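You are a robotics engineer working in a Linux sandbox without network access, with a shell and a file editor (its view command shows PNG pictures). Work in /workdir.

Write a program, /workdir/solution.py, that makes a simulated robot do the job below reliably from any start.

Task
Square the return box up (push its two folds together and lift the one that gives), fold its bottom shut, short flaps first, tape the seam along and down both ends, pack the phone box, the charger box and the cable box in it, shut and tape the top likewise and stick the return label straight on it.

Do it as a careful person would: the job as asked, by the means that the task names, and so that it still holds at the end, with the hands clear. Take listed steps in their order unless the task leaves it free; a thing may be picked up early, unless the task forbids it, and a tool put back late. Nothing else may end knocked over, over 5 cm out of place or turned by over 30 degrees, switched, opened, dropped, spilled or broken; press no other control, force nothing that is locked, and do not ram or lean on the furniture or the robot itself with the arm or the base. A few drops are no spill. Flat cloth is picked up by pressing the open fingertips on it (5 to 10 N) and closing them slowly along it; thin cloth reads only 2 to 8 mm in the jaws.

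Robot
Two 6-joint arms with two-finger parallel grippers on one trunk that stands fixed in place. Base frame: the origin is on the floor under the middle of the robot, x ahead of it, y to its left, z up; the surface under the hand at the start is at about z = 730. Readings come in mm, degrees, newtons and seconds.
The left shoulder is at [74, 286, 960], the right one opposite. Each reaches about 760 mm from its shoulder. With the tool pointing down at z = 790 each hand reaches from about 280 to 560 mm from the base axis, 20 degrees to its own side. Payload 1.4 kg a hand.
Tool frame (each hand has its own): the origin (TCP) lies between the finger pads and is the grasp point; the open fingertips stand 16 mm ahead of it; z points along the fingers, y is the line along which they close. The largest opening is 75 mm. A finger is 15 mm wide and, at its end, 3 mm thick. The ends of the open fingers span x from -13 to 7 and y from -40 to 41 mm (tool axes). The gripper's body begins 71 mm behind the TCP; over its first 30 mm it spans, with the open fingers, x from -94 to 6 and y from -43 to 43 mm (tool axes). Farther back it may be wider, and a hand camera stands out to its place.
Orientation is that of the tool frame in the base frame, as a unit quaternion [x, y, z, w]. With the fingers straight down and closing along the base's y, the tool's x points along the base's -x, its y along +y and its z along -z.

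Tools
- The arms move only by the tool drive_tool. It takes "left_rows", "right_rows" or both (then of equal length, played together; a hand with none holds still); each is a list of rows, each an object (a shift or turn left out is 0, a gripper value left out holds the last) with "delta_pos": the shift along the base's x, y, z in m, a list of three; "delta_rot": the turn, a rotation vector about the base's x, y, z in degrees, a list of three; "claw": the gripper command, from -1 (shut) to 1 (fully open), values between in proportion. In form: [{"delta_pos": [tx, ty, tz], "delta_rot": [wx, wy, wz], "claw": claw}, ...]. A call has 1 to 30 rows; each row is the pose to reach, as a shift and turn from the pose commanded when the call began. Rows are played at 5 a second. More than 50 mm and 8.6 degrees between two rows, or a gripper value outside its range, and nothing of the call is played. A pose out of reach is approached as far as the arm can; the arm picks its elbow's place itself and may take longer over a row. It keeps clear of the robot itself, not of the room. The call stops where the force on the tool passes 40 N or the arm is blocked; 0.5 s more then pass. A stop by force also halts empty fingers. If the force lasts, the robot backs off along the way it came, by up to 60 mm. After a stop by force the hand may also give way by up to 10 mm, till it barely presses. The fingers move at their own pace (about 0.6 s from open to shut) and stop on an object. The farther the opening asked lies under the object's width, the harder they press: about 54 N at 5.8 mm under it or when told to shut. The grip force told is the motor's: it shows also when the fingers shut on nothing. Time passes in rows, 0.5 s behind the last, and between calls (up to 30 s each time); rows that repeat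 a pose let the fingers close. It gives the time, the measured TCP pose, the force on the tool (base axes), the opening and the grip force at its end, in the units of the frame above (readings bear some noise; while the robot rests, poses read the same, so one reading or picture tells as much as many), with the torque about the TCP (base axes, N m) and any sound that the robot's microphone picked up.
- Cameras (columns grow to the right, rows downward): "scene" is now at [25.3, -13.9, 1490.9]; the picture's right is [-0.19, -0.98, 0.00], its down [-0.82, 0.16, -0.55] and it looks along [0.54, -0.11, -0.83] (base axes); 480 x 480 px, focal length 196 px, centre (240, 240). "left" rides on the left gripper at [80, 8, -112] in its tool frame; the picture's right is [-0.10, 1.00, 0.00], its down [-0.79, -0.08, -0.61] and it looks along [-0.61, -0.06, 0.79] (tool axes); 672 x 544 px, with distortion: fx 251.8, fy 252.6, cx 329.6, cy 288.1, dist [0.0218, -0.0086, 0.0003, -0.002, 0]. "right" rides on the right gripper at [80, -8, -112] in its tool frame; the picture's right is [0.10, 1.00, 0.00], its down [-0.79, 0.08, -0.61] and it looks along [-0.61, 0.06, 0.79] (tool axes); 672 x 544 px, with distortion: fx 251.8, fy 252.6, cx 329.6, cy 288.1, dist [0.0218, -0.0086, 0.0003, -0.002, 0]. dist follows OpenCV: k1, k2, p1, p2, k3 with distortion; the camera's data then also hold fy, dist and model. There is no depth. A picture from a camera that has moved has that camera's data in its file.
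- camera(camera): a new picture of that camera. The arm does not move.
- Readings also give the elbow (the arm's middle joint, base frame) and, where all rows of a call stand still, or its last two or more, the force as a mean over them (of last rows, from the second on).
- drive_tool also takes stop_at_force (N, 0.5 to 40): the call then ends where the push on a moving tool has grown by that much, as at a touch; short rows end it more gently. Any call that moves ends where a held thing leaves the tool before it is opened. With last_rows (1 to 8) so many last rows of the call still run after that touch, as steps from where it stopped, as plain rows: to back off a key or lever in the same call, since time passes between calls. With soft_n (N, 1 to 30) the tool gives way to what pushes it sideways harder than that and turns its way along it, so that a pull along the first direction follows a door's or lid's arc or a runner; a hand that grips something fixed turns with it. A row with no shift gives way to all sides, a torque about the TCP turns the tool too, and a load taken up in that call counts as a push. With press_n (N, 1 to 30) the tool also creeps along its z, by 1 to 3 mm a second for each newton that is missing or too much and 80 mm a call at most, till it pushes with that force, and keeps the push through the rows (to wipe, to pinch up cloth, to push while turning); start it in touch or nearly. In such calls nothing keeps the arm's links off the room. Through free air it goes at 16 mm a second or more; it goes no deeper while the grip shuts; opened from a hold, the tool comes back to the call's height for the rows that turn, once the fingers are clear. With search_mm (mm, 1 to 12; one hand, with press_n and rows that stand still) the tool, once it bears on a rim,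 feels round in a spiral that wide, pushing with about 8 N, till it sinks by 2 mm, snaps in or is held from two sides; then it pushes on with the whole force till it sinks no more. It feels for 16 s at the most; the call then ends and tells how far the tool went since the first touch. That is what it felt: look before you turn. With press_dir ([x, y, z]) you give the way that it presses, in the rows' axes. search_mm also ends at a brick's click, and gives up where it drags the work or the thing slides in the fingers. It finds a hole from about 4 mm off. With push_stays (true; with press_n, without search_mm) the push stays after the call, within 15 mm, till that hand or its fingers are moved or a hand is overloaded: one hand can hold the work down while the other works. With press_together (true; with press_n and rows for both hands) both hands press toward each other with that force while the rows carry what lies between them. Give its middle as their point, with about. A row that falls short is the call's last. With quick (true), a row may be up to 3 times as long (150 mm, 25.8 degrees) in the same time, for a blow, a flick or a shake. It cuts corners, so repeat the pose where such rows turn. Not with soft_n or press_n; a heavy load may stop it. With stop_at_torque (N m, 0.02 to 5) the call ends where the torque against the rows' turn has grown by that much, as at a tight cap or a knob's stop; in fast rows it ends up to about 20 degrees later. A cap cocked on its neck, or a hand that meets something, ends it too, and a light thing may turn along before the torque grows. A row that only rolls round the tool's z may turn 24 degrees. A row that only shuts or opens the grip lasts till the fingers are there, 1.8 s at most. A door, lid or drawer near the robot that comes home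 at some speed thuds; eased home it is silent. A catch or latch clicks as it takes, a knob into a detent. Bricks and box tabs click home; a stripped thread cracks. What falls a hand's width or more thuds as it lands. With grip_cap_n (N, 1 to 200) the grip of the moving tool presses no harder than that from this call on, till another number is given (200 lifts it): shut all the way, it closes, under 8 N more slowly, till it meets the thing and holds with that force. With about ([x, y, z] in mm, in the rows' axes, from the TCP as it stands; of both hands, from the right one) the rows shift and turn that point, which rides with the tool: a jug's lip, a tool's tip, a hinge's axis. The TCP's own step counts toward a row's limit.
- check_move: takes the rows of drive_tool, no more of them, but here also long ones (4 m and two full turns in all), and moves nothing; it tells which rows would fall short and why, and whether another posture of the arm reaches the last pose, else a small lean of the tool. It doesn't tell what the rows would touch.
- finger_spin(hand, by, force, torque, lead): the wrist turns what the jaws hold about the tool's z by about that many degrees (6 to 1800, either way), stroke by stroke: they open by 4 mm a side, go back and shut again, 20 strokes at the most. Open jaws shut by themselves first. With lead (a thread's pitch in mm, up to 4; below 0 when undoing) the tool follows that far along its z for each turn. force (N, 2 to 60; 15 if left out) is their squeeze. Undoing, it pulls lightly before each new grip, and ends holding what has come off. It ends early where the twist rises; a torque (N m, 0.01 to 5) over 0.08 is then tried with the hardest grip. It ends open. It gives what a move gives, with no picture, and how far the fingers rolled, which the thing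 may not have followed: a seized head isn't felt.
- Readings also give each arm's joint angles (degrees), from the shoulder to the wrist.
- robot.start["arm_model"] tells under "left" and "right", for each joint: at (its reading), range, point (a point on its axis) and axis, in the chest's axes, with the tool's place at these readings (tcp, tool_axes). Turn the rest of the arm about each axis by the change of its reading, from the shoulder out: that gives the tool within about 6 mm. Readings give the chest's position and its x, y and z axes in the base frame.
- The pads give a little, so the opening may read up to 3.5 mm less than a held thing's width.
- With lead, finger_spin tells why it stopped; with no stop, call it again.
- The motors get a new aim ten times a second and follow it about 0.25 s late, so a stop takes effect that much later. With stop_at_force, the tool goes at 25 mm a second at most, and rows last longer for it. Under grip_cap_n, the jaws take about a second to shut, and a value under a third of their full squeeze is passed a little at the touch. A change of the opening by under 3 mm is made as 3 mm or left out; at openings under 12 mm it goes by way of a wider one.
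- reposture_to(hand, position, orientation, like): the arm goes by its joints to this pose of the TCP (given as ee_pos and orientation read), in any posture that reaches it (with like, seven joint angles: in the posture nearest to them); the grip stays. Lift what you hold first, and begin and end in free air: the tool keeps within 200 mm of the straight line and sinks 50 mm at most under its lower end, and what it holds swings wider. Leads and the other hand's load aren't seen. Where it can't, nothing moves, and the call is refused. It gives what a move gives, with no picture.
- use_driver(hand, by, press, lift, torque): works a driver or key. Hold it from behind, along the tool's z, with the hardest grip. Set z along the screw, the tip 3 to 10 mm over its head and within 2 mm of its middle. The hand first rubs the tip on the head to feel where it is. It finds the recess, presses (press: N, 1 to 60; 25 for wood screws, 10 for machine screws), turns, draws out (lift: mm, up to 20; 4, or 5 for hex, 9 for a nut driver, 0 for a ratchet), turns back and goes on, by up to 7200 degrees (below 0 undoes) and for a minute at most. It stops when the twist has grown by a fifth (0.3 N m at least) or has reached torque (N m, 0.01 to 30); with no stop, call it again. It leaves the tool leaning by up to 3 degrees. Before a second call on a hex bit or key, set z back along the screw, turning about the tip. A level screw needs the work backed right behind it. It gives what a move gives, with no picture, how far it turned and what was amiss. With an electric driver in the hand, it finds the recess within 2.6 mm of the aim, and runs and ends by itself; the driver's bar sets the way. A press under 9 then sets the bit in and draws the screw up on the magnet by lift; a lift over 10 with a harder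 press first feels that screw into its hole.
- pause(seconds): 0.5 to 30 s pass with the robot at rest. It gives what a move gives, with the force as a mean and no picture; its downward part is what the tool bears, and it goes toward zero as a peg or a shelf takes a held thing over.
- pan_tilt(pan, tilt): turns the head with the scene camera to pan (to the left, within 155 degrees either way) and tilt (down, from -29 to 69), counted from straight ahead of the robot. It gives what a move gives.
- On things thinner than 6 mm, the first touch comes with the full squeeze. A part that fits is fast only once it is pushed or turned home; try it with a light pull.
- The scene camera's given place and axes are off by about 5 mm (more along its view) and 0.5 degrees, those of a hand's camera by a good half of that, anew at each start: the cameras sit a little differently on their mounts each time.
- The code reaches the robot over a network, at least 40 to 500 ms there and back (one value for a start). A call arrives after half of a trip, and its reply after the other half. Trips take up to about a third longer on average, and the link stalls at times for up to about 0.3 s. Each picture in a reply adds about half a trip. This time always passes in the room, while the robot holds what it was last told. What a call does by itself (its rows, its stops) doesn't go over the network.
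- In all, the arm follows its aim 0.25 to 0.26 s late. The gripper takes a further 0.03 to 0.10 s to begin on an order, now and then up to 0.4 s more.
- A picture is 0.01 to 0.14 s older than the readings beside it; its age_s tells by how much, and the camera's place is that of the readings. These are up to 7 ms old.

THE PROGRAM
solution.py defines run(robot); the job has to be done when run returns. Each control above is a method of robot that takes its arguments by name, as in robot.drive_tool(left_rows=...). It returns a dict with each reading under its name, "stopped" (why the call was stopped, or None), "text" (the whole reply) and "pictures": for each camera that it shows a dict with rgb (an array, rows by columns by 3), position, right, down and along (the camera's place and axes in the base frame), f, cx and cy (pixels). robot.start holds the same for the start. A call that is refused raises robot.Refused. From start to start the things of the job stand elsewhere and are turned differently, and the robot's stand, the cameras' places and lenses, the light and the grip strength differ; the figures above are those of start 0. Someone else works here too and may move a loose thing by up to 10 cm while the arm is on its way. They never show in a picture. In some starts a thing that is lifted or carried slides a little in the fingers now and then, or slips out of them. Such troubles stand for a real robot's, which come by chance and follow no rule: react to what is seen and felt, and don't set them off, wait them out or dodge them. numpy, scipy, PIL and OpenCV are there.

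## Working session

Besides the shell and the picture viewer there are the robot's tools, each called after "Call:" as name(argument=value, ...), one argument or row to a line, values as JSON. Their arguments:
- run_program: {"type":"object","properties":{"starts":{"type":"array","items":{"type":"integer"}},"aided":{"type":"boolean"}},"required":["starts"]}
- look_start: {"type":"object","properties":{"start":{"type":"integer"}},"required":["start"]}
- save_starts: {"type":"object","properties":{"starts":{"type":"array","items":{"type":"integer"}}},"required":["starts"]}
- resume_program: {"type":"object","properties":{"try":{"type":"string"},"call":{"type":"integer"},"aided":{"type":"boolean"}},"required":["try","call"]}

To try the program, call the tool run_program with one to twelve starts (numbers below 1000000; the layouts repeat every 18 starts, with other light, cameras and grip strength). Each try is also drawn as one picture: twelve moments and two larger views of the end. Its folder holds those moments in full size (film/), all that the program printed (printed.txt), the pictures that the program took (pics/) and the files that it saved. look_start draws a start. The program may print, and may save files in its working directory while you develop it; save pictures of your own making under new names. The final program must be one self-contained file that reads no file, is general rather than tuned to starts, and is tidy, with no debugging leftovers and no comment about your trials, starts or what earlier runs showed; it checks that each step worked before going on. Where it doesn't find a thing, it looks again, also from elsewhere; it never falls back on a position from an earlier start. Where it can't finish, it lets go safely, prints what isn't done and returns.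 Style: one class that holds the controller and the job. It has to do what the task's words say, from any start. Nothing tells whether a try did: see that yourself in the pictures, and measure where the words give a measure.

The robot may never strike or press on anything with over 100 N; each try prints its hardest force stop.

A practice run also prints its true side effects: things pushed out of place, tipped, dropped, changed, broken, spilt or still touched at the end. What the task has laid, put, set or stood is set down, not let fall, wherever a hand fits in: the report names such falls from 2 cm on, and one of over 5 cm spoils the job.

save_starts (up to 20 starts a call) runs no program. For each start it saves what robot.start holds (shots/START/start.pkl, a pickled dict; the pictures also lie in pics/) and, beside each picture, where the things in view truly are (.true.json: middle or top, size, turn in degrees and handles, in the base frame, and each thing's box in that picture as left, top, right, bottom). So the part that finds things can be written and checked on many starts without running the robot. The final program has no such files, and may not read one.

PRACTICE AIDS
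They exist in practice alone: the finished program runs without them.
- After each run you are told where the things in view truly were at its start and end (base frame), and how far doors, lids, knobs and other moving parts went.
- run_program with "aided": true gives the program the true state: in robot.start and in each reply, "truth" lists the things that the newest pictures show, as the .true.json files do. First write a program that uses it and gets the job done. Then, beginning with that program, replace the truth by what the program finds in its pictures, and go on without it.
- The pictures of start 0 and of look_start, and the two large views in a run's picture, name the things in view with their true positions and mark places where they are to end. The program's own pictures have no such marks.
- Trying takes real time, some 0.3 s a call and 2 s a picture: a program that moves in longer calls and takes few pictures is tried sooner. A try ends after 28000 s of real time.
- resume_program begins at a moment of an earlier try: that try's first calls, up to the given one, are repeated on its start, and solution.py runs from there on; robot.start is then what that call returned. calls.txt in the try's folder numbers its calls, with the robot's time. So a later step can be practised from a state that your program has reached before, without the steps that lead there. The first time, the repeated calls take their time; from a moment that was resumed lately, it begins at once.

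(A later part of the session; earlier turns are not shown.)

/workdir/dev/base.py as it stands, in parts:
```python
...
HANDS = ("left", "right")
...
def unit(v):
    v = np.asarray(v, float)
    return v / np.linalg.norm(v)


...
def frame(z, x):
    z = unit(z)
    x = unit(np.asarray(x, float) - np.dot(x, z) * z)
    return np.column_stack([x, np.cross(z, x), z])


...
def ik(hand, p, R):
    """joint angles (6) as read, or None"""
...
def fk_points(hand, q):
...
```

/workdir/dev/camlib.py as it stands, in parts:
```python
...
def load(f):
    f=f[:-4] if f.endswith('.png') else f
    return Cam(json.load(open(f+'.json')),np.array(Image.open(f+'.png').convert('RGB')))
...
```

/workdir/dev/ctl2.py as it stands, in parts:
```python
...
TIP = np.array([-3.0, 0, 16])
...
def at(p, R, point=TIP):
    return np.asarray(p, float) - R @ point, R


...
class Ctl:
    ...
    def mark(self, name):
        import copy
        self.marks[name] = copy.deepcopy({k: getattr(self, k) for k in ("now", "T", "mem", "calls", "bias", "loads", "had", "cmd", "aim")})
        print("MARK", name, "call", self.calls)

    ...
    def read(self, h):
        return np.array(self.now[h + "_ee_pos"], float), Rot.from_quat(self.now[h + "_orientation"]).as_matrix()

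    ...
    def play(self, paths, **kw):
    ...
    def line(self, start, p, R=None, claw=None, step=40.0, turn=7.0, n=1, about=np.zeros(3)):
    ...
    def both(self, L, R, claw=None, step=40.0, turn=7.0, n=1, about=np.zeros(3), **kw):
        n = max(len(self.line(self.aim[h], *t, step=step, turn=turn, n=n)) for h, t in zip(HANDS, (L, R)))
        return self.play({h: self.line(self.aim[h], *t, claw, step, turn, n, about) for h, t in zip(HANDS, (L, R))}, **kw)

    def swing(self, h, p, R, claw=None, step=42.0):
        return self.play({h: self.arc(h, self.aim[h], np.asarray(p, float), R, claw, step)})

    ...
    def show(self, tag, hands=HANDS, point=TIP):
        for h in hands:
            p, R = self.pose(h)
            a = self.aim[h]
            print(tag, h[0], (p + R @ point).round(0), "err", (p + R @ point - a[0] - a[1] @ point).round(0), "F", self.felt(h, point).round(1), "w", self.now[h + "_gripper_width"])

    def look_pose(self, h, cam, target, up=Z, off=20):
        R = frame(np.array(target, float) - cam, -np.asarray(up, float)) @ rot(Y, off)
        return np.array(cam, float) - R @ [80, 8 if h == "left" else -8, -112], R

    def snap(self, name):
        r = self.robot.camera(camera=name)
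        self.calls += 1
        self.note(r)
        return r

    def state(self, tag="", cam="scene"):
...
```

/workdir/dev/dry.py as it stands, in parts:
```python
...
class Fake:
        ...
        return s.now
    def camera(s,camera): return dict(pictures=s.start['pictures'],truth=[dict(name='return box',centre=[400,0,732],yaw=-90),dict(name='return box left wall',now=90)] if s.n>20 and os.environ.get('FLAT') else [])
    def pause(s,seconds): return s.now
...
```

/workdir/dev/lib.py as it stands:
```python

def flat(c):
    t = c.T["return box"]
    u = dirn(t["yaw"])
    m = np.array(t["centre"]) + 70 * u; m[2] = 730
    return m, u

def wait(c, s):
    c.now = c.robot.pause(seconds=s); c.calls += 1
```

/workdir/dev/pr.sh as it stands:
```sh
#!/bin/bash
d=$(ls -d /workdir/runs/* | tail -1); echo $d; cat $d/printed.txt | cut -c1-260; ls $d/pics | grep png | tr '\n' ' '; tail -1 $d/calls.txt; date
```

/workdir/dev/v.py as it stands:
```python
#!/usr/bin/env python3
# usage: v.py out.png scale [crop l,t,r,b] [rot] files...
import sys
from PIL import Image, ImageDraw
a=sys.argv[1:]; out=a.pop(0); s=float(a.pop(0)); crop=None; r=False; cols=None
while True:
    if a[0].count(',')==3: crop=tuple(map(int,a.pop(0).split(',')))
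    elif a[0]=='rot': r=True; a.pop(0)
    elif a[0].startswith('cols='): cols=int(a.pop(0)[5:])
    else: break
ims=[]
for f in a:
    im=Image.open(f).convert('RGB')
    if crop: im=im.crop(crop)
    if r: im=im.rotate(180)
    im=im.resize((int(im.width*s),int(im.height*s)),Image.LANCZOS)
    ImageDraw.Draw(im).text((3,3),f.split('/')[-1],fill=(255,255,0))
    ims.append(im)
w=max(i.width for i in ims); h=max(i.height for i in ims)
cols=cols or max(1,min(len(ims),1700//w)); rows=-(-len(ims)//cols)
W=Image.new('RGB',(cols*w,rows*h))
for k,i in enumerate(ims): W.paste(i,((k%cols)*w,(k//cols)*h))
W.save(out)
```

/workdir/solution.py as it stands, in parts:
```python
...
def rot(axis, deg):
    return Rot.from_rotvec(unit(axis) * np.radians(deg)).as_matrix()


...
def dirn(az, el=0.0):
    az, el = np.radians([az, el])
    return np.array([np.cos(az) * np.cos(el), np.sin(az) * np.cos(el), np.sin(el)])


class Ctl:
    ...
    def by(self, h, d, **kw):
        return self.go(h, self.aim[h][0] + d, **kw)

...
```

Call:
resume_program(
  try="015_start7",
  call=31,
  aided=true,
)

```text
start 7: the program ran to its end; ended at 195 s after 104 calls; force stops 2, the hardest at 40 N; side effects: none; picture: runs/016_start7/film.png
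truly, at the start (base frame, mm): return box middle [505.0, -211.0, 732.0], turned -106.0 degrees; phone box middle [645.0, 193.0, 745.0], turned 156.0 degrees; return box inside top [467.0, -199.0, 803.0], turned -106.0 degrees; charger box middle [359.0, 53.0, 747.0], turned -37.0 degrees; cable box middle [525.0, 16.0, 743.0], turned -146.0 degrees; return label middle [647.0, 22.0, 805.0], turned -92.0 degrees; return box front bottom flap middle [427.0, -188.0, 732.0], turned to 0.0 degrees (shut 90.0, open 0.0); return box left bottom flap middle [438.0, -165.0, 738.0], turned to 0.0 degrees (shut 90.0, open 0.0); return box back bottom flap middle [388.0, -322.0, 741.0], turned to 0.0 degrees (shut 90.0, open 0.0); return box left wall middle [512.0, -187.0, 738.0], turned to 2.0 degrees (shut 90.0, open 0.0); return box back wall middle [466.0, -345.0, 741.0], turned to 178.0 degrees (shut 90.0, open 0.0); return box left top flap middle [587.0, -209.0, 738.0], turned to 0.0 degrees (shut 90.0, open 0.0); return box front top flap middle [583.0, -234.0, 732.0], turned to 0.0 degrees (shut 90.0, open 0.0); return box back top flap middle [544.0, -368.0, 741.0], turned to 0.0 degrees (shut 90.0, open 0.0); label feeder middle [673.0, 21.0, 767.0], turned -92.0 degrees
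truly, at the end (base frame, mm): return box middle [387.0, -51.0, 732.0], turned -88.0 degrees; phone box middle [645.0, 193.0, 745.0], turned 156.0 degrees; return box inside top [347.0, -53.0, 803.0], turned -88.0 degrees; charger box middle [302.0, 298.0, 747.0], turned 0.0 degrees; cable box middle [502.0, 299.0, 743.0], turned 90.0 degrees; return label middle [647.0, 22.0, 805.0], turned -92.0 degrees; return box left wall middle [386.0, -26.0, 738.0], turned to 2.0 degrees (shut 90.0, open 0.0); return box right wall middle [392.0, -217.0, 734.0], turned to 2.0 degrees (shut 90.0, open 0.0); return box left bottom flap middle [308.0, -29.0, 738.0], turned to 0.0 degrees (shut 90.0, open 0.0); return box back wall middle [391.0, -191.0, 741.0], turned to 178.0 degrees (shut 90.0, open 0.0); return box left top flap middle [463.0, -24.0, 738.0], turned to 0.0 degrees (shut 90.0, open 0.0); return box right bottom flap middle [314.0, -219.0, 734.0], turned to 0.3 degrees (shut 90.0, open 0.0); return box front bottom flap middle [305.0, -54.0, 732.0], turned to 0.1 degrees (shut 90.0, open 0.0); return box back top flap middle [472.0, -189.0, 741.0], turned to 0.0 degrees (shut 90.0, open 0.0); return box back bottom flap middle [310.0, -194.0, 740.0], turned to 0.1 degrees (shut 90.0, open 0.0); return box front top flap middle [468.0, -49.0, 732.0], turned to 0.2 degrees (shut 90.0, open 0.0)
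truly, parts that move: return box front bottom flap turns from 90 (shut) to 0 (open) degrees: 0 at the start, 0 to 0.1 on the way, 0.1 at the end; return box left bottom flap turns from 90 (shut) to 0 (open) degrees: 0 at the start, 0 to 0 on the way, 0 at the end; return box back bottom flap turns from 90 (shut) to 0 (open) degrees: 0 at the start, 0 to 0.1 on the way, 0.1 at the end; return box left wall turns from 90 (shut) to 0 (open) degrees: 2 at the start, 2 to 10.2 on the way, 2 at the end; return box back wall turns from 90 (shut) to 0 (open) degrees: 178 at the start, 169.8 to 178 on the way, 178 at the end; return box left top flap turns from 90 (shut) to 0 (open) degrees: 0 at the start, 0 to 0 on the way, 0 at the end; return box front top flap turns from 90 (shut) to 0 (open) degrees: 0 at the start, 0 to 0.2 on the way, 0.2 at the end; return box back top flap turns from 90 (shut) to 0 (open) degrees: 0 at the start, 0 to 0 on the way, 0 at the end
tilt 44 w 6 5.4 z 734.7 736.9 gap 332.8 [9.3]
   rest 2.0
tilt 30 w 6 5.1 z 735.9 736.9 gap 333.3 [3.9, 9.1]
   rest 2.0
STOPPED stopped in row 3 (right hand): the force on the tool passed its limit at 40 N (the readings are from after the stop); the commanded pose is now the measured one
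tilt 58 w 6 5.4 z 734.4 736.9 gap 337.5 [8.9]
   rest 2.0
tilt 44 w 3 0.9 z 734.9 736.4 gap 331.1 [2.0, 2.0, 10.2]
   rest 2.0
tilt 44 w 9 7.5 z 734.6 736.4 gap 334.5 [7.1]
   rest 2.0
tilt 36 w 3 3.0 z 735.4 737.0 gap 331.4 [4.8]
   rest 2.0
tilt 36 w 9 9.0 z 735.1 736.6 gap 334.9 [2.0, 2.0, 2.0]
   rest 2.0
STOPPED stopped in row 2 (right hand): the force on the tool passed its limit at 40 N (the readings are from after the stop); the commanded pose is now the measured one
tilt 44 w 12 12.6 z 734.5 737.4 gap 339.0 [6.1]
   rest 2.0
tilt 44 w 0 0.0 z 734.5 736.9 gap 326.6 [2.0, 2.0, 2.0]
   rest 2.0
```

```bash
cd /workdir/dev; cat > lg.py <<'E'
import sys,pickle,glob
from base import *
d=sorted(glob.glob('/workdir/runs/*'))[-1] if len(sys.argv)<2 or sys.argv[1]=='-' else '/workdir/runs/'+sys.argv[1]
L=pickle.load(open(d+'/log.pkl','rb'))
def row(i,hs=HANDS):
    cmd,n=L[i]
    for h in hs:
        q=np.delete(n[h+'_joint angles'],2)
        print(i,'%.1f'%n['time'],h[0],np.round(n[h+'_ee_pos']),'q',q.round(0),'dq',(q-cmd[h]).round(1),'F',n[h+'_contact_force'],n[h+'_gripper_width'],'STOP' if n['stopped'] else '')
if len(sys.argv)>3:
    for i in range(int(sys.argv[2]),int(sys.argv[3])): row(i,sys.argv[4:] or HANDS)
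else:
    for i,(c,n) in enumerate(L):
        if n['stopped']:
            for k in range(max(0,i-3),min(i+2,len(L))): row(k,['right'] if 'right' in n['stopped'] else ['left'])
            print()
E
python3 lg.py
```

```text
17 95.5 r [ 387. -276.  777.] q [-15.  48. 100.  46.  44. -21.] dq [ 0.   0.3  0.5 -0.4 -0.5 -0.1] F [-0.2, -0.1, 0.1] 6.0 
18 96.9 r [ 387. -275.  746.] q [-15.  53. 100.  41.  43. -20.] dq [ 0.1 -1.   0.8  0.4 -0.8  0. ] F [-3.8, 0.8, 4.5] 6.0 
19 98.5 r [ 393. -264.  746.] q [-13.  52. 101.  37.  43. -16.] dq [-1.4 -0.8 -0.6  1.3  0.1 -0.2] F [1.3, -5.0, 3.5] 6.0 
20 99.7 r [ 392. -258.  746.] q [-13.  52. 101.  37.  43. -16.] dq [-1.9 -0.8 -0.7  0.4  3.3 -0.7] F [-0.9, -0.6, 0.6] 6.0 STOP
21 101.2 r [ 390. -255.  761.] q [-12.  49. 102.  39.  42. -16.] dq [-1.9 -0.1 -0.1 -2.   5.  -0.8] F [-0.4, -6.5, -0.9] 5.7 

61 167.4 r [ 399. -313.  784.] q [-19.  55.  84.  63.  47. -30.] dq [ 0.3 -0.7  0.9 -0.5 -0.5  0.1] F [-2.7, 1.9, -0.2] 12.0 
62 168.8 r [ 398. -313.  748.] q [-19.  61.  84.  59.  47. -30.] dq [ 0.2 -1.1  0.8  0.6 -0.5  0.1] F [-3.2, 1.1, 4.3] 11.7 
63 170.4 r [ 401. -303.  748.] q [-18.  59.  87.  55.  47. -26.] dq [-1.3 -0.9 -0.6  1.1  0.6 -0. ] F [3.2, -5.6, 3.1] 11.7 
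64 171.6 r [ 401. -298.  749.] q [-17.  59.  87.  55.  46. -26.] dq [-1.9 -1.2 -0.9 -0.7  3.9 -0.8] F [0.4, -0.3, -0.4] 12.0 STOP
65 173.1 r [ 397. -290.  761.] q [-16.  57.  88.  56.  45. -26.] dq [-1.7  0.2 -0.4 -3.2  4.4 -0.8] F [-0.1, -7.0, -0.4] 12.3 
```

```bash
cd /workdir/dev; cat >> lib.py <<'E'

def square(c, upto=125):
    m, u = flat(c)
    t = np.radians(56)
    RL = frame(-Z * np.cos(t) + u * np.sin(t), -X)
    t = np.radians(48)
    RR = frame(-Z * np.cos(t) - u * np.sin(t), -X)
    A, B, C = m - 165 * u, m + 25 * u + 4 * Z, m + 165 * u
    w = 6
    low = TIP + [0, -w / 2 * np.sign(RR[2, 1]), 0]
    up = TIP + [0, (w / 2 + 2) * np.sign(RR[2, 1]), 0]
    c.play({"left": c.line(c.aim["left"], *at(A - 20 * u + 40 * Z, RL), -1, n=4), "right": c.line(c.aim["right"], *at(C + 25 * u + 40 * Z, RR, low), w / 37.5 - 1, n=4)})
    c.both(at(A - 15 * u + 6 * Z, RL), at(C + 20 * u + 7 * Z, RR, low), step=15)
    c.both(at(A - 4 * u + 5 * Z, RL), at(C + 9 * u + 6 * Z, RR, low), step=6)
    c.both(at(A - 4 * u + 2 * Z, RL), at(C + 9 * u + 2 * Z, RR, low), step=6); c.show("touch")
    c.loads = {"left": [(TIP, -5 * u)], "right": [(TIP, 5 * u)]}
    c.both(c.aim["left"], c.aim["right"], n=4)
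    def push(a, F):
        p = B + 140 * (u * np.cos(np.radians(a)) + Z * np.sin(np.radians(a)))
        d = unit(p - A - 4 * Z)
        c.loads = {"left": [(TIP, -F * (d @ u) * u)], "right": [(up, F * d)]}
        c.both(c.aim["left"], at(p, RR, up), step=10, n=3); c.show("a%d" % a, ["right"], up)
    for a, F in ((12, 10), (15, 14), (30, 12), (50, 7), (70, 5), (90, 4), (110, 4), (upto, 4)):
        push(a, F)
        if a in (30, 90, upto): c.state("a%d" % a)
        if a == 30 and c.T["left wall"]["now"] < 10: return False
    c.show("", ["left"])
    c.mark("over")
    push(upto - 15, 2); c.state()
    push(upto - 30, 0.5); c.state()
    c.loads = {h: [] for h in HANDS}
    c.both((c.aim["left"][0] - 30 * u + 30 * Z, RL), (c.aim["right"][0] + 50 * u + 40 * Z, RR), step=10)
    c.state("free")
    return True
E
cat > e9.py <<'E'

START, RESUME = 7, ("015_start7", "flat")

def go(c, robot):
    if square(c):
        c.snap("right"); c.snap("left")
        wait(c, 10)
        c.state("later")
        c.mark("free")
E
./mk e9.py
```

```text
calls 8 OK
```

Call:
resume_program(
  try="015_start7",
  call=31,
  aided=true,
)

```text
start 7: the program ran to its end; ended at 79 s after 9 calls; force stops 0; side effects: wc carton right is still touched; wc carton back is still touched; wc carton left is still touched; picture: runs/017_start7/film.png
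truly, at the start (base frame, mm): return box middle [505.0, -211.0, 732.0], turned -106.0 degrees; phone box middle [645.0, 193.0, 745.0], turned 156.0 degrees; return box inside top [467.0, -199.0, 803.0], turned -106.0 degrees; charger box middle [359.0, 53.0, 747.0], turned -37.0 degrees; cable box middle [525.0, 16.0, 743.0], turned -146.0 degrees; return label middle [647.0, 22.0, 805.0], turned -92.0 degrees; return box front bottom flap middle [427.0, -188.0, 732.0], turned to 0.0 degrees (shut 90.0, open 0.0); return box left bottom flap middle [438.0, -165.0, 738.0], turned to 0.0 degrees (shut 90.0, open 0.0); return box back bottom flap middle [388.0, -322.0, 741.0], turned to 0.0 degrees (shut 90.0, open 0.0); return box left wall middle [512.0, -187.0, 738.0], turned to 2.0 degrees (shut 90.0, open 0.0); return box back wall middle [466.0, -345.0, 741.0], turned to 178.0 degrees (shut 90.0, open 0.0); return box left top flap middle [587.0, -209.0, 738.0], turned to 0.0 degrees (shut 90.0, open 0.0); return box front top flap middle [583.0, -234.0, 732.0], turned to 0.0 degrees (shut 90.0, open 0.0); return box back top flap middle [544.0, -368.0, 741.0], turned to 0.0 degrees (shut 90.0, open 0.0); label feeder middle [673.0, 21.0, 767.0], turned -92.0 degrees
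truly, at the end (base frame, mm): return box middle [411.0, -7.0, 747.0], turned -92.0 degrees; phone box middle [645.0, 193.0, 745.0], turned 156.0 degrees; return box inside top [372.0, 6.0, 818.0], turned -92.0 degrees; charger box middle [302.0, 298.0, 747.0], turned 0.0 degrees; cable box middle [502.0, 299.0, 743.0], turned 90.0 degrees; return label middle [647.0, 22.0, 805.0], turned -92.0 degrees; return box left wall middle [412.0, 19.0, 749.0], turned to 2.1 degrees (shut 90.0, open 0.0); return box right wall middle [405.0, -169.0, 776.0], turned to 2.1 degrees (shut 90.0, open 0.0); return box left bottom flap middle [335.0, 22.0, 749.0], turned to 0.0 degrees (shut 90.0, open 0.0); return box back wall middle [406.0, -143.0, 779.0], turned to 177.9 degrees (shut 90.0, open 0.0); return box right bottom flap middle [327.0, -166.0, 776.0], turned to 0.0 degrees (shut 90.0, open 0.0); return box left top flap middle [490.0, 16.0, 749.0], turned to 0.0 degrees (shut 90.0, open 0.0); return box right top flap middle [482.0, -172.0, 776.0], turned to -0.0 degrees (shut 90.0, open 0.0); return box front bottom flap middle [330.0, -4.0, 747.0], turned to 0.1 degrees (shut 90.0, open 0.0); return box back bottom flap middle [325.0, -140.0, 779.0], turned to 0.0 degrees (shut 90.0, open 0.0); return box front top flap middle [493.0, -10.0, 747.0], turned to 0.0 degrees (shut 90.0, open 0.0)
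truly, parts that move: return box front bottom flap turns from 90 (shut) to 0 (open) degrees: 0 at the start, 0 to 0.1 on the way, 0.1 at the end; return box left bottom flap turns from 90 (shut) to 0 (open) degrees: 0 at the start, 0 to 0 on the way, 0 at the end; return box back bottom flap turns from 90 (shut) to 0 (open) degrees: 0 at the start, 0 to 0 on the way, 0 at the end; return box left wall turns from 90 (shut) to 0 (open) degrees: 2 at the start, 2 to 2.1 on the way, 2.1 at the end; return box back wall turns from 90 (shut) to 0 (open) degrees: 178 at the start, 177.9 to 178 on the way, 177.9 at the end; return box left top flap turns from 90 (shut) to 0 (open) degrees: 0 at the start, 0 to 0 on the way, 0 at the end; return box front top flap turns from 90 (shut) to 0 (open) degrees: 0 at the start, 0 to 0 on the way, 0 at the end; return box back top flap turns from 90 (shut) to 0 (open) degrees: 0 at the start, 0 to 0 on the way, 0 at the end
touch l [416.  89. 734.] err [0. 1. 2.] F [-0.9  1.5 -0.2] w 0.0
touch r [ 399. -256.  738.] err [ 2. -4.  4.] F [-0.6 -2.5  2.7] w 6.0
a12 r [ 400. -242.  761.] err [ 2.  1. -2.] F [ 0.3 -9.2  1.1] w 5.4
a15 r [ 399. -240.  768.] err [ 1.  1. -2.] F [  0.3 -12.9   1.5] w 5.1
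a30 r [ 401. -234.  797.] err [ 2. -7. -7.] F [ -0.1 -13.    2.3] w 5.4
a30 #40 in [372.0, 6.0, 818.0] -92.0 front [411.0, -7.0, 747.0] -92.0 9 walls 2 177 ? bot lrfb 0 ? 0 0 top 0 ? 0 0
```

```bash
cd /workdir/dev; cat > /tmp/t.py <<'E'
import sys; sys.path.insert(0,'/workdir/dev')
import pickle
from base import *
OFF={"left": [-0.86, 0.79, -2.13, 2.96, -1.07, -1.13], "right": [-0.38, -0.22, -0.5, 0.79, -0.41, -0.2]}
def show(run,idx):
    L=pickle.load(open(f'/workdir/runs/{run}_start7/log.pkl','rb'))
    for i in idx:
        n=L[i][1]; s=''
        for h in HANDS:
            q=ik(h,np.array(n[h+'_ee_pos']),Rot.from_quat(n[h+'_orientation']).as_matrix())+OFF[h]
            p,R=fk_points(h,q)[4:]; w=n[h+'_gripper_width']
            lo=p+R@[-3,-w/2*np.sign(R[2,1]),16]; hi=p+R@[-3,w/2*np.sign(R[2,1]),16]
            s+=' %s y %.1f z %.1f/%.1f tilt %.0f xz %.2f'%(h[0],hi[1],lo[2],hi[2],np.degrees(np.arccos(-R[2,2])),R[2,0])
        print(run,i,s)
show('017',range(2,7)); print(); show('016',range(1,5)); print(); show('014',range(2,6));print(); show('015',range(30,34))
E
python3 /tmp/t.py
cat > e10.py <<'E'

START, RESUME = 7, ("015_start7", "flat")

def go(c, robot):
    P = np.array([400, 0, 900.0])
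    c.go("left", *at([400, 130, 900], frame([0, -1, -1], -X)), claw=1)
    for name, z, x, w in (("side", [0, 0, -1], [-.0, -1, 0], 1), ("face", [0, 0, -1], [-1, 0, 0], -0.8)):
        c.swing("right", *at(P + [0, -60, 0], frame(z, x)), w)
        for cam in ([370, 70, 900], [320, 50, 870]):
            try:
                p, R = c.look_pose("left", np.array(cam, float), P + [0, -60, 15], off=0)
                print(name, ik("left", p, R))
            except Exception as e: print(e)
E
python3 v.py ../tmp/a.png 3 230,200,450,400 rot ../runs/011_start7/pics/049_right.png ../runs/010_start7/pics/023_left.png; python3 v.py ../tmp/b.png 3 0,100,300,400 rot ../runs/011_start7/pics/049_right.png ../runs/006_start7/pics/017_left.png;  ls ../runs/012_start7/pics
```

```text
017 2  l y 88.7 z 736.2/736.2 tilt 55 xz 0.02 r y -254.7 z 736.7/741.2 tilt 48 xz -0.03
017 3  l y 88.7 z 734.1/734.1 tilt 55 xz 0.03 r y -254.5 z 736.2/740.7 tilt 48 xz -0.02
017 4  l y 83.5 z 737.1/737.1 tilt 56 xz 0.03 r y -246.0 z 737.4/741.7 tilt 49 xz -0.02
017 5  l y 82.8 z 737.7/737.7 tilt 57 xz 0.03 r y -243.3 z 755.6/759.7 tilt 49 xz -0.03
017 6  l y 82.3 z 738.3/738.3 tilt 57 xz 0.03 r y -241.4 z 762.4/766.3 tilt 49 xz -0.04

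016 1  l y 104.7 z 734.0/734.0 tilt 43 xz 0.03 r y -265.2 z 736.2/740.7 tilt 48 xz -0.02
016 2  l y 86.9 z 734.4/734.4 tilt 43 xz 0.03 r y -253.9 z 736.2/740.7 tilt 48 xz -0.03
016 3  l y 83.3 z 734.7/734.7 tilt 44 xz 0.02 r y -245.3 z 737.0/741.3 tilt 49 xz -0.03
016 4  l y 82.9 z 735.1/735.1 tilt 44 xz 0.02 r y -243.8 z 752.1/756.4 tilt 49 xz -0.02

014 2  l y 120.6 z 734.6/734.6 tilt 43 xz 0.04 r y -218.3 z 736.7/736.7 tilt 48 xz -0.04
014 3  l y 114.4 z 735.1/735.1 tilt 44 xz 0.04 r y -213.6 z 739.5/739.5 tilt 49 xz -0.04
014 4  l y 113.9 z 735.1/735.1 tilt 44 xz 0.04 r y -212.5 z 764.9/764.9 tilt 49 xz -0.04
014 5  l y 113.1 z 735.3/735.3 tilt 44 xz 0.04 r y -211.5 z 765.3/765.3 tilt 49 xz -0.04

015 30  l y 87.8 z 734.2/734.2 tilt 57 xz 0.02 r y -249.8 z 737.0/737.0 tilt 48 xz -0.02
015 31  l y 83.7 z 736.6/736.6 tilt 58 xz 0.03 r y -244.4 z 739.4/739.4 tilt 49 xz -0.02
015 32  l y 82.5 z 737.1/737.1 tilt 58 xz 0.03 r y -242.4 z 762.7/762.7 tilt 49 xz -0.04
015 33  l y 81.6 z 738.1/738.1 tilt 59 xz 0.03 r y -240.3 z 768.3/768.3 tilt 49 xz -0.04
043_scene.json
043_scene.png
053_scene.json
053_scene.png
055_scene.json
055_scene.png
056_right.json
056_right.png
057_left.json
057_left.png
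060_scene.json
060_scene.png
```

```bash
cd /workdir/dev; python3 - <<'E'
s=open('lib.py').read()
s=s.replace('c.loads = {"left": [(TIP, -5 * u)], "right": [(TIP, 5 * u)]}','c.loads = {"left": [(TIP, -6 * u + 3 * Z)], "right": [(TIP, 6 * u + 1 * Z)]}')
s=s.replace('[(TIP, -F * (d @ u) * u)]','[(TIP, -F * (d @ u) * u + 2.5 * Z)]')
open('lib.py','w').write(s)
E
./mk e9.py
```

```text
calls 8 OK
```

Call:
resume_program(
  try="015_start7",
  call=31,
  aided=true,
)

```text
start 7: the program ran to its end; ended at 107 s after 26 calls; force stops 0; side effects: none; picture: runs/018_start7/film.png
truly, at the start (base frame, mm): return box middle [505.0, -211.0, 732.0], turned -106.0 degrees; phone box middle [645.0, 193.0, 745.0], turned 156.0 degrees; return box inside top [467.0, -199.0, 803.0], turned -106.0 degrees; charger box middle [359.0, 53.0, 747.0], turned -37.0 degrees; cable box middle [525.0, 16.0, 743.0], turned -146.0 degrees; return label middle [647.0, 22.0, 805.0], turned -92.0 degrees; return box front bottom flap middle [427.0, -188.0, 732.0], turned to 0.0 degrees (shut 90.0, open 0.0); return box left bottom flap middle [438.0, -165.0, 738.0], turned to 0.0 degrees (shut 90.0, open 0.0); return box back bottom flap middle [388.0, -322.0, 741.0], turned to 0.0 degrees (shut 90.0, open 0.0); return box left wall middle [512.0, -187.0, 738.0], turned to 2.0 degrees (shut 90.0, open 0.0); return box back wall middle [466.0, -345.0, 741.0], turned to 178.0 degrees (shut 90.0, open 0.0); return box left top flap middle [587.0, -209.0, 738.0], turned to 0.0 degrees (shut 90.0, open 0.0); return box front top flap middle [583.0, -234.0, 732.0], turned to 0.0 degrees (shut 90.0, open 0.0); return box back top flap middle [544.0, -368.0,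 741.0], turned to 0.0 degrees (shut 90.0, open 0.0); label feeder middle [673.0, 21.0, 767.0], turned -92.0 degrees
truly, at the end (base frame, mm): return box middle [409.0, -16.0, 732.0], turned -93.0 degrees; phone box middle [645.0, 193.0, 745.0], turned 156.0 degrees; charger box middle [302.0, 298.0, 747.0], turned 0.0 degrees; cable box middle [502.0, 299.0, 743.0], turned 90.0 degrees; return label middle [647.0, 22.0, 805.0], turned -92.0 degrees; return box left wall middle [413.0, 61.0, 801.0], turned to 73.9 degrees (shut 90.0, open 0.0); return box left bottom flap middle [336.0, 65.0, 801.0], turned to 0.0 degrees (shut 90.0, open 0.0); return box back wall middle [407.0, -55.0, 870.0], turned to 106.1 degrees (shut 90.0, open 0.0); return box left top flap middle [491.0, 57.0, 801.0], turned to 1.2 degrees (shut 90.0, open 0.0); return box right wall middle [403.0, -132.0, 800.0], turned to 73.9 degrees (shut 90.0, open 0.0); return box back bottom flap middle [326.0, -50.0, 870.0], turned to 0.0 degrees (shut 90.0, open 0.0); return box right bottom flap middle [326.0, -128.0, 800.0], turned to 0.0 degrees (shut 90.0, open 0.0); return box back top flap middle [489.0, -59.0, 870.0], turned to -0.8 degrees (shut 90.0, open 0.0); return box right top flap middle [481.0, -136.0, 800.0], turned to -0.0 degrees (shut 90.0, open 0.0); return box front bottom flap middle [328.0, -12.0, 732.0], turned to 0.2 degrees (shut 90.0, open 0.0); return box front top flap middle [491.0, -20.0, 732.0], turned to 0.1 degrees (shut 90.0, open 0.0)
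truly, parts that move: return box front bottom flap turns from 90 (shut) to 0 (open) degrees: 0 at the start, 0 to 0.2 on the way, 0.2 at the end; return box left bottom flap turns from 90 (shut) to 0 (open) degrees: 0 at the start, 0 to 0 on the way, 0 at the end; return box back bottom flap turns from 90 (shut) to 0 (open) degrees: 0 at the start, 0 to 0 on the way, 0 at the end; return box left wall turns from 90 (shut) to 0 (open) degrees: 2 at the start, 2 to 131.2 on the way, 73.9 at the end; return box back wall turns from 90 (shut) to 0 (open) degrees: 178 at the start, 48.8 to 178 on the way, 106.1 at the end; return box left top flap turns from 90 (shut) to 0 (open) degrees: 0 at the start, 0 to 4.1 on the way, 1.2 at the end; return box front top flap turns from 90 (shut) to 0 (open) degrees: 0 at the start, 0 to 0.1 on the way, 0.1 at the end; return box back top flap turns from 90 (shut) to 0 (open) degrees: 0 at the start, -0.8 to 0 on the way, -0.8 at the end
touch l [416.  89. 734.] err [1. 1. 2.] F [-0.6  1.2 -0. ] w 0.0
touch r [ 399. -256.  739.] err [ 2. -3.  4.] F [-0.5 -2.3  2.3] w 6.0
a12 r [ 400. -239.  764.] err [2. 3. 1.] F [ 0.2 -8.6  1. ] w 5.4
a15 r [ 399. -236.  770.] err [ 1.  5. -0.] F [ -0.1 -11.8   1.1] w 5.4
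a30 r [ 400. -224.  805.] err [1. 3. 1.] F [ -0.1 -10.5   2.5] w 5.7
a30 #40 in [371.0, -7.0, 804.0] -92.0 front [411.0, -8.0, 732.0] -92.0 0 walls 28 151 ? bot lrfb 0 0 0 0 top 0 ? 0 0
a50 r [ 402. -195.  842.] err [1. 1. 1.] F [-0.1 -6.4  2.9] w 6.0
a70 r [ 403. -152.  869.] err [1. 2. 3.] F [ 0.  -4.1  3.4] w 6.0
a90 r [ 406. -102.  878.] err [1. 4. 4.] F [ 0.1 -2.   3.5] w 6.0
a90 #44 in [371.0, -9.0, 805.0] -92.0 front [411.0, -10.0, 733.0] -92.0 1 walls 92 87 ? bot lrfb 0 0 0 0 top 0 ? 0 0
a110 r [405. -53. 869.] err [-3.  5.  4.] F [-0.5 -1.3  3.1] w 6.0
a125 r [405. -25. 850.] err [-5.  1.  2.] F [-0.6 -2.6  3.6] w 6.0
a125 #47 in [369.0, -18.0, 808.0] -93.0 front [409.0, -16.0, 737.0] -93.0 3 walls 131 48 131 bot lrfb 0 0 0 0 top 4 0 ? 0
 l [415.  86. 734.] err [ 0. -1.  2.] F [-0.4  2.8  2.3] w 0.0
MARK over call 47
a110 r [405. -51. 865.] err [-3.  7. -0.] F [-0.2  1.9  0.6] w 6.0
 #49 in [370.0, -14.0, 803.0] -93.0 front [409.0, -16.0, 732.0] -93.0 0 walls 116 63 116 bot lrfb 0 0 0 0 top 1 0 ? 0
a95 r [406. -90. 877.] err [0. 3. 3.] F [0.2 0.7 1.1] w 6.0
 #51 in [370.0, -14.0, 803.0] -93.0 front [409.0, -16.0, 732.0] -93.0 0 walls 99 80 99 bot lrfb 0 0 0 0 top 1 0 ? 0
free #53 in [370.0, -14.0, 803.0] -93.0 front [409.0, -16.0, 732.0] -93.0 0 walls 73 106 ? bot lrfb 0 0 0 0 top 1 ? 0 0
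later #57 in None None front [409.0, -16.0, 732.0] -93.0 0 walls 73 106 73 bot lrfb 0 0 0 0 top 1 0 0 0
MARK free call 57
```

```bash
cd /workdir/dev; python3 - <<'E'
s=open('lib.py').read()
a=s.index('    for a, F in ((12, 10)')
s=s[:a]+'''    for a, F in ((12, 10), (15, 14), (30, 12), (50, 7), (70, 5), (90, 4), (108, 4)):
        push(a, F)
        if a == 30:
            c.state("a%d" % a)
            if c.T["left wall"]["now"] < 10: return False
    arc = lambda a: at(B + 140 * (u * np.cos(np.radians(a)) + Z * np.sin(np.radians(a))), RR, up)
    c.loads = {"left": [], "right": [(up, 8 * Z)]}
    c.both(c.aim["left"], arc(110), n=4)
    c.go("left", c.aim["left"][0] - 100 * u + 10 * Z); c.by("left", -60 * u + 120 * Z)
    c.state("alone")
    for a, F in ((125, 6), (upto, 4), (125, 2), (105, 1), (95, 0)):
        c.loads["right"] = [(up, F * Z)]
        c.go("right", *arc(a), step=10, n=3); c.show("a%d" % a, ["right"], up)
        if a == upto: c.state("a%d" % a)
    c.by("right", 60 * u + 40 * Z, step=10)
    c.state("free")
    return True

def body(c):
    """middle of the tube and its axes: u along the long walls, w from front to back, v towards the top"""
    T = c.T
    f, b = np.array(T["return box"]["centre"]), np.array(T["back wall"]["centre"])
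    return (f + b) / 2

def flip(c, m, u, deg, to, tilt=40, lift=40, F=5):
    """squeeze the end walls (u from the left hand to the right) and turn about u"""
    v = np.cross(Z, u)
    t = np.radians(tilt)
    w = 50
    def hands(p, a, gap):
        K = rot(-u, a)
        RL = K @ frame(u * np.cos(t) - Z * np.sin(t), Z)
        RR = frame(-u * np.cos(t) - Z * np.sin(t), -v)
        return at(p - (99 + gap) * u, RL, TIP + [-8, 0, 0] * 0), at(p + (99 + gap) * u, RR)
    a0, a1 = -deg / 2, deg / 2
    L, R = hands(m + 60 * Z, a0, 60)
    c.play({"left": c.arc("left", c.aim["left"], *L, w / 37.5 - 1), "right": c.arc("right", c.aim["right"], *R, -1)})
    c.both(*hands(m, a0, 25), step=25)
    c.both(*hands(m, a0, 3), step=8); c.show("near")
    c.loads = {"left": [(TIP, -F * u)], "right": [(TIP, F * u)]}
    c.both(*hands(m, a0, 3), n=4); c.show("held")
    top = (m + to) / 2; top[2] = max(m[2], to[2]) + lift
    c.both(*hands(np.r_[m[:2], m[2] + 30], a0, 3), step=10); c.show("up"); c.state("up")
    c.both(*hands(top, a0 * .7, 3), step=12, about=TIP)
    c.both(*hands(top, a1, 3), step=15, about=TIP); c.show("turned"); c.state("turned")
    c.both(*hands(to, a1, 3), step=8); c.show("down")
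    c.loads = {h: [] for h in HANDS}
    c.both(*hands(to, a1, 3), n=4)
    c.both(*hands(to, a1, 30), step=10)
    c.both(*hands(to + 60 * Z, a1, 70))
    c.state("flipped")
'''
s=s.replace("TIP + [-8, 0, 0] * 0","TIP")
open('lib.py','w').write(s)
E
cat > e11.py <<'E'

START, RESUME = 7, ("015_start7", "flat")

def go(c, robot):
    if not square(c, 146): return
    c.mark("squared")
    m = body(c); u = dirn(c.T["return box"]["yaw"])
    flip(c, m, u, 90, np.r_[m[:2], 846])
    c.mark("standing")
    c.snap("left"); c.snap("right")
E
cat > /tmp/k.py <<'E'
exec(open('/workdir/solution.py').read())
u=dirn(-93); t=np.radians(40)
for up in (Z,-Z):
  for a,z in ((-45,800),(0,886),(45,886),(45,846)):
    RL=rot(-u,a)@frame(u*np.cos(t)-Z*np.sin(t),up); p=np.array([410,-16,z])-102*u
    print(a,ik('left',*at(p,RL)),RL[:,2])
E
./mk e11.py; python3 /tmp/k.py
```

```text
calls 8 OK
-45 [  8.47  42.2  139.31 -50.66  44.01  95.57] [ 0.41 -0.79 -0.45]
0 [  7.57  30.1  108.18  36.3   40.22  97.08] [-0.04 -0.76 -0.64]
45 [ 6.92 58.06 68.44 94.92 37.31 94.57] [-0.49 -0.74 -0.45]
45 [ 6.92 62.62 69.37 89.44 37.31 94.57] [-0.49 -0.74 -0.45]
-45 [ 20.43  29.05 149.94 -54.55  53.51 -74.72] [ 0.41 -0.79 -0.45]
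0 [ 15.62  23.08 103.21  39.11  41.62 -70.8 ] [-0.04 -0.76 -0.64]
45 [ 12.87  70.11  33.2  111.54  33.63 -77.36] [-0.49 -0.74 -0.45]
45 [ 12.87  71.46  39.62 103.77  33.63 -77.36] [-0.49 -0.74 -0.45]
```

```bash
cd /workdir/dev; sed -i 's|a0, a1 = -deg / 2, deg / 2|a0, a1 = (-57, 33) if deg > 0 else (33, -57)|' lib.py; python3 - <<'E'
s=open('/workdir/dev/dry.py').read()
s=s.replace("dict(name='return box left wall',now=90)]","dict(name='return box left wall',now=90),dict(name='return box back wall',now=90,centre=[400,0,872])]").replace("s.n>20 and","")
open('/workdir/dev/dry.py','w').write(s)
E
FLAT=1 ./mk e11.py
```

```text
calls 32 OK
```

Call:
resume_program(
  try="015_start7",
  call=31,
  aided=true,
)

```text
start 7: the program crashed; ended at 121 s after 37 calls; force stops 0; side effects: wc carton back is still touched; picture: runs/019_start7/film.png
truly, at the start (base frame, mm): return box middle [505.0, -211.0, 732.0], turned -106.0 degrees; phone box middle [645.0, 193.0, 745.0], turned 156.0 degrees; return box inside top [467.0, -199.0, 803.0], turned -106.0 degrees; charger box middle [359.0, 53.0, 747.0], turned -37.0 degrees; cable box middle [525.0, 16.0, 743.0], turned -146.0 degrees; return label middle [647.0, 22.0, 805.0], turned -92.0 degrees; return box front bottom flap middle [427.0, -188.0, 732.0], turned to 0.0 degrees (shut 90.0, open 0.0); return box left bottom flap middle [438.0, -165.0, 738.0], turned to 0.0 degrees (shut 90.0, open 0.0); return box back bottom flap middle [388.0, -322.0, 741.0], turned to 0.0 degrees (shut 90.0, open 0.0); return box left wall middle [512.0, -187.0, 738.0], turned to 2.0 degrees (shut 90.0, open 0.0); return box back wall middle [466.0, -345.0, 741.0], turned to 178.0 degrees (shut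 90.0, open 0.0); return box left top flap middle [587.0, -209.0, 738.0], turned to 0.0 degrees (shut 90.0, open 0.0); return box front top flap middle [583.0, -234.0, 732.0], turned to 0.0 degrees (shut 90.0, open 0.0); return box back top flap middle [544.0, -368.0, 741.0], turned to 0.0 degrees (shut 90.0, open 0.0); label feeder middle [673.0, 21.0, 767.0], turned -92.0 degrees
truly, at the end (base frame, mm): return box middle [415.0, 62.0, 733.0], turned -91.0 degrees; phone box middle [645.0, 193.0, 745.0], turned 156.0 degrees; return box inside top [375.0, 62.0, 805.0], turned -91.0 degrees; charger box middle [302.0, 298.0, 747.0], turned 0.0 degrees; return label middle [647.0, 22.0, 805.0], turned -92.0 degrees; return box right wall middle [411.0, -80.0, 785.0], turned to 49.7 degrees (shut 90.0, open 0.0); return box left wall middle [416.0, 112.0, 791.0], turned to 49.7 degrees (shut 90.0, open 0.0); return box back wall middle [413.0, -30.0, 842.0], turned to 130.3 degrees (shut 90.0, open 0.0); return box left top flap middle [494.0, 110.0, 791.0], turned to 0.0 degrees (shut 90.0, open 0.0); return box right bottom flap middle [334.0, -78.0, 785.0], turned to 0.0 degrees (shut 90.0, open 0.0); return box right top flap middle [489.0, -82.0, 785.0], turned to -0.0 degrees (shut 90.0, open 0.0); return box back bottom flap middle [331.0, -28.0, 842.0], turned to 0.0 degrees (shut 90.0, open 0.0); return box left bottom flap middle [339.0, 114.0, 790.0], turned to 0.0 degrees (shut 90.0, open 0.0); return box back top flap middle [494.0, -32.0, 842.0], turned to 0.0 degrees (shut 90.0, open 0.0); return box front top flap middle [496.0, 60.0, 733.0], turned to 0.3 degrees (shut 90.0, open 0.0); return box front bottom flap middle [334.0, 64.0, 733.0], turned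 to 0.1 degrees (shut 90.0, open 0.0)
truly, parts that move: return box front bottom flap turns from 90 (shut) to 0 (open) degrees: 0 at the start, 0 to 0.1 on the way, 0.1 at the end; return box left bottom flap turns from 90 (shut) to 0 (open) degrees: 0 at the start, 0 to 0 on the way, 0 at the end; return box back bottom flap turns from 90 (shut) to 0 (open) degrees: 0 at the start, 0 to 0 on the way, 0 at the end; return box left wall turns from 90 (shut) to 0 (open) degrees: 2 at the start, 2 to 135 on the way, 49.7 at the end; return box back wall turns from 90 (shut) to 0 (open) degrees: 178 at the start, 45 to 178 on the way, 130.3 at the end; return box left top flap turns from 90 (shut) to 0 (open) degrees: 0 at the start, 0 to 0 on the way, 0 at the end; return box front top flap turns from 90 (shut) to 0 (open) degrees: 0 at the start, 0 to 0.3 on the way, 0.3 at the end; return box back top flap turns from 90 (shut) to 0 (open) degrees: 0 at the start, 0 to 0 on the way, 0 at the end
F [-0.   1.   6.4] w 6.3
a146 r [411.   6. 823.] err [-0. -4. 11.] F [-0.9 -4.6  7.8] w 5.7
a146 #51 in [376.0, 21.0, 803.0] -94.0 front [416.0, 18.0, 732.0] -94.0 0 walls 135 45 135 bot lrfb 0 0 0 0 top 0 0 0 ?
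a125 r [407. -28. 838.] err [ -3.  -2. -11.] F [-0.2  0.8 -0. ] w 6.0
a105 r [407. -70. 863.] err [-0. -0. -7.] F [ 0.3  1.4 -0.9] w 6.0
a95 r [406. -93. 871.] err [ 1.  1. -2.] F [ 0.6  1.4 -0.8] w 6.0
free #56 in [378.0, 30.0, 803.0] -93.0 front [418.0, 27.0, 732.0] -93.0 0 walls 85 94 ? bot lrfb 0 0 0 0 top 0 ? 0 0
MARK squared call 56
near l [425. 125. 806.] err [2. 1. 2.] F [-2.5  1.8 -1.7] w 50.1
near r [411. -81. 804.] err [-1. -1.  1.] F [-0.2 -0.7  0.9] w 0.0
held l [423. 123. 806.] err [ 1. -0.  3.] F [-1.1  5.9 -0.5] w 50.1
held r [413. -80. 804.] err [1. 1. 1.] F [ 0.4 -4.3  0.3] w 0.0
up l [420. 121. 833.] err [-2. -3. -1.] F [-0.6  4.3 -0.7] w 50.1
up r [411. -78. 832.] err [-1.  2. -1.] F [ 0.6 -3.  -0.4] w 0.0
up #62 in [375.0, 36.0, 817.0] -92.0 front [414.0, 25.0, 746.0] -92.0 8 walls 77 103 ? bot lrfb 0 0 0 0 top 0 ? 0 0
turned l [423. 111. 895.] err [  0. -13.   9.] F [-0.5  0.4  1.3] w 50.1
turned r [410. -71. 888.] err [-2.  9.  2.] F [ 0.2 -0.7 -0.6] w 0.0
turned #65 in [375.0, 61.0, 803.0] -91.0 front [415.0, 60.0, 732.0] -91.0 0 walls 75 104 ? bot lrfb 0 0 0 0 top 0 ? 0 0
down l [426. 101. 884.] err [  3. -23.  38.] F [-2.6 -0.6  7.3] w 50.1
down r [414. -66. 870.] err [ 2. 15. 24.] F [-0.6 -2.9  3.6] w 0.0
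Traceback (most recent call last):
  File "solution.py", line 322, in run
    go(c, robot)
    ~~^^^^^^^^^^
  File "solution.py", line 414, in go
    flip(c, m, u, 90, np.r_[m[:2], 846])
    ~~~~^^^^^^^^^^^^^^^^^^^^^^^^^^^^^^^^
  File "solution.py", line 405, in flip
    c.both(*hands(to + 60 * Z, a1, 70))
    ~~~~~~^^^^^^^^^^^^^^^^^^^^^^^^^^^^^
  File "solution.py", line 275, in both
    return self.play({h: self.line(self.aim[h], *t, claw, step, turn, n, about) for h, t in zip(HANDS, (L, R))}, **kw)
           ~~~~~~~~~^^^^^^^^^^^^^^^^^^^^^^^^^^^^^^^^^^^^^^^^^^^^^^^^^^^^^^^^^^^^^^^^^^^^^^^^^^^^^^^^^^^^^^^^^^^^^^^^^^
  File "solution.py", line 198, in play
    raise RuntimeError("out of reach %s %s %s" % (h, p, q))
RuntimeError: out of reach left [432.68 180.25 886.55] [-4.57 56.01 71.78 91.93 44.5  80.93]
```

```bash
cd /workdir; ls runs/019_start7/pics | grep png | tr '\n' ' '; python3 dev/v.py tmp/a.png 3 130,150,330,310 cols=3 $(ls runs/019_start7/pics/*scene.png | tail -5); dev/pr.sh | sed -n 8,16p | cut -c1-150
```

```text
044_scene.png 055_scene.png 065_scene.png 068_scene.png 074_scene.png 081_scene.png 084_scene.png a50 r [ 403. -195.  842.] err [2. 0. 1.] F [ 0.  -6.4  2.8] w 6.0
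a70 r [ 404. -152.  869.] err [1. 1. 4.] F [-0.2 -4.5  3.6] w 6.0
a90 r [ 405. -101.  878.] err [0. 5. 4.] F [ 0.1 -1.9  3.5] w 6.0
a108 r [407. -58. 871.] err [-1.  4.  4.] F [ 0.2 -1.4  3.2] w 6.0
alone #48 in [371.0, -9.0, 803.0] -92.0 front [411.0, -10.0, 732.0] -92.0 0 walls 110 69 110 bot lrfb 0 0 0 0 top 0 0 ? 0
a125 r [408. -23. 850.] err [-2.  2.  1.] F [-0.   1.   6.4] w 6.3
a146 r [411.   6. 823.] err [-0. -4. 11.] F [-0.9 -4.6  7.8] w 5.7
a146 #51 in [376.0, 21.0, 803.0] -94.0 front [416.0, 18.0, 732.0] -94.0 0 walls 135 45 135 bot lrfb 0 0 0 0 top 0 0 0 ?
a125 r [407. -28. 838.] err [ -3.  -2. -11.] F [-0.2  0.8 -0. ] w 6.0
```

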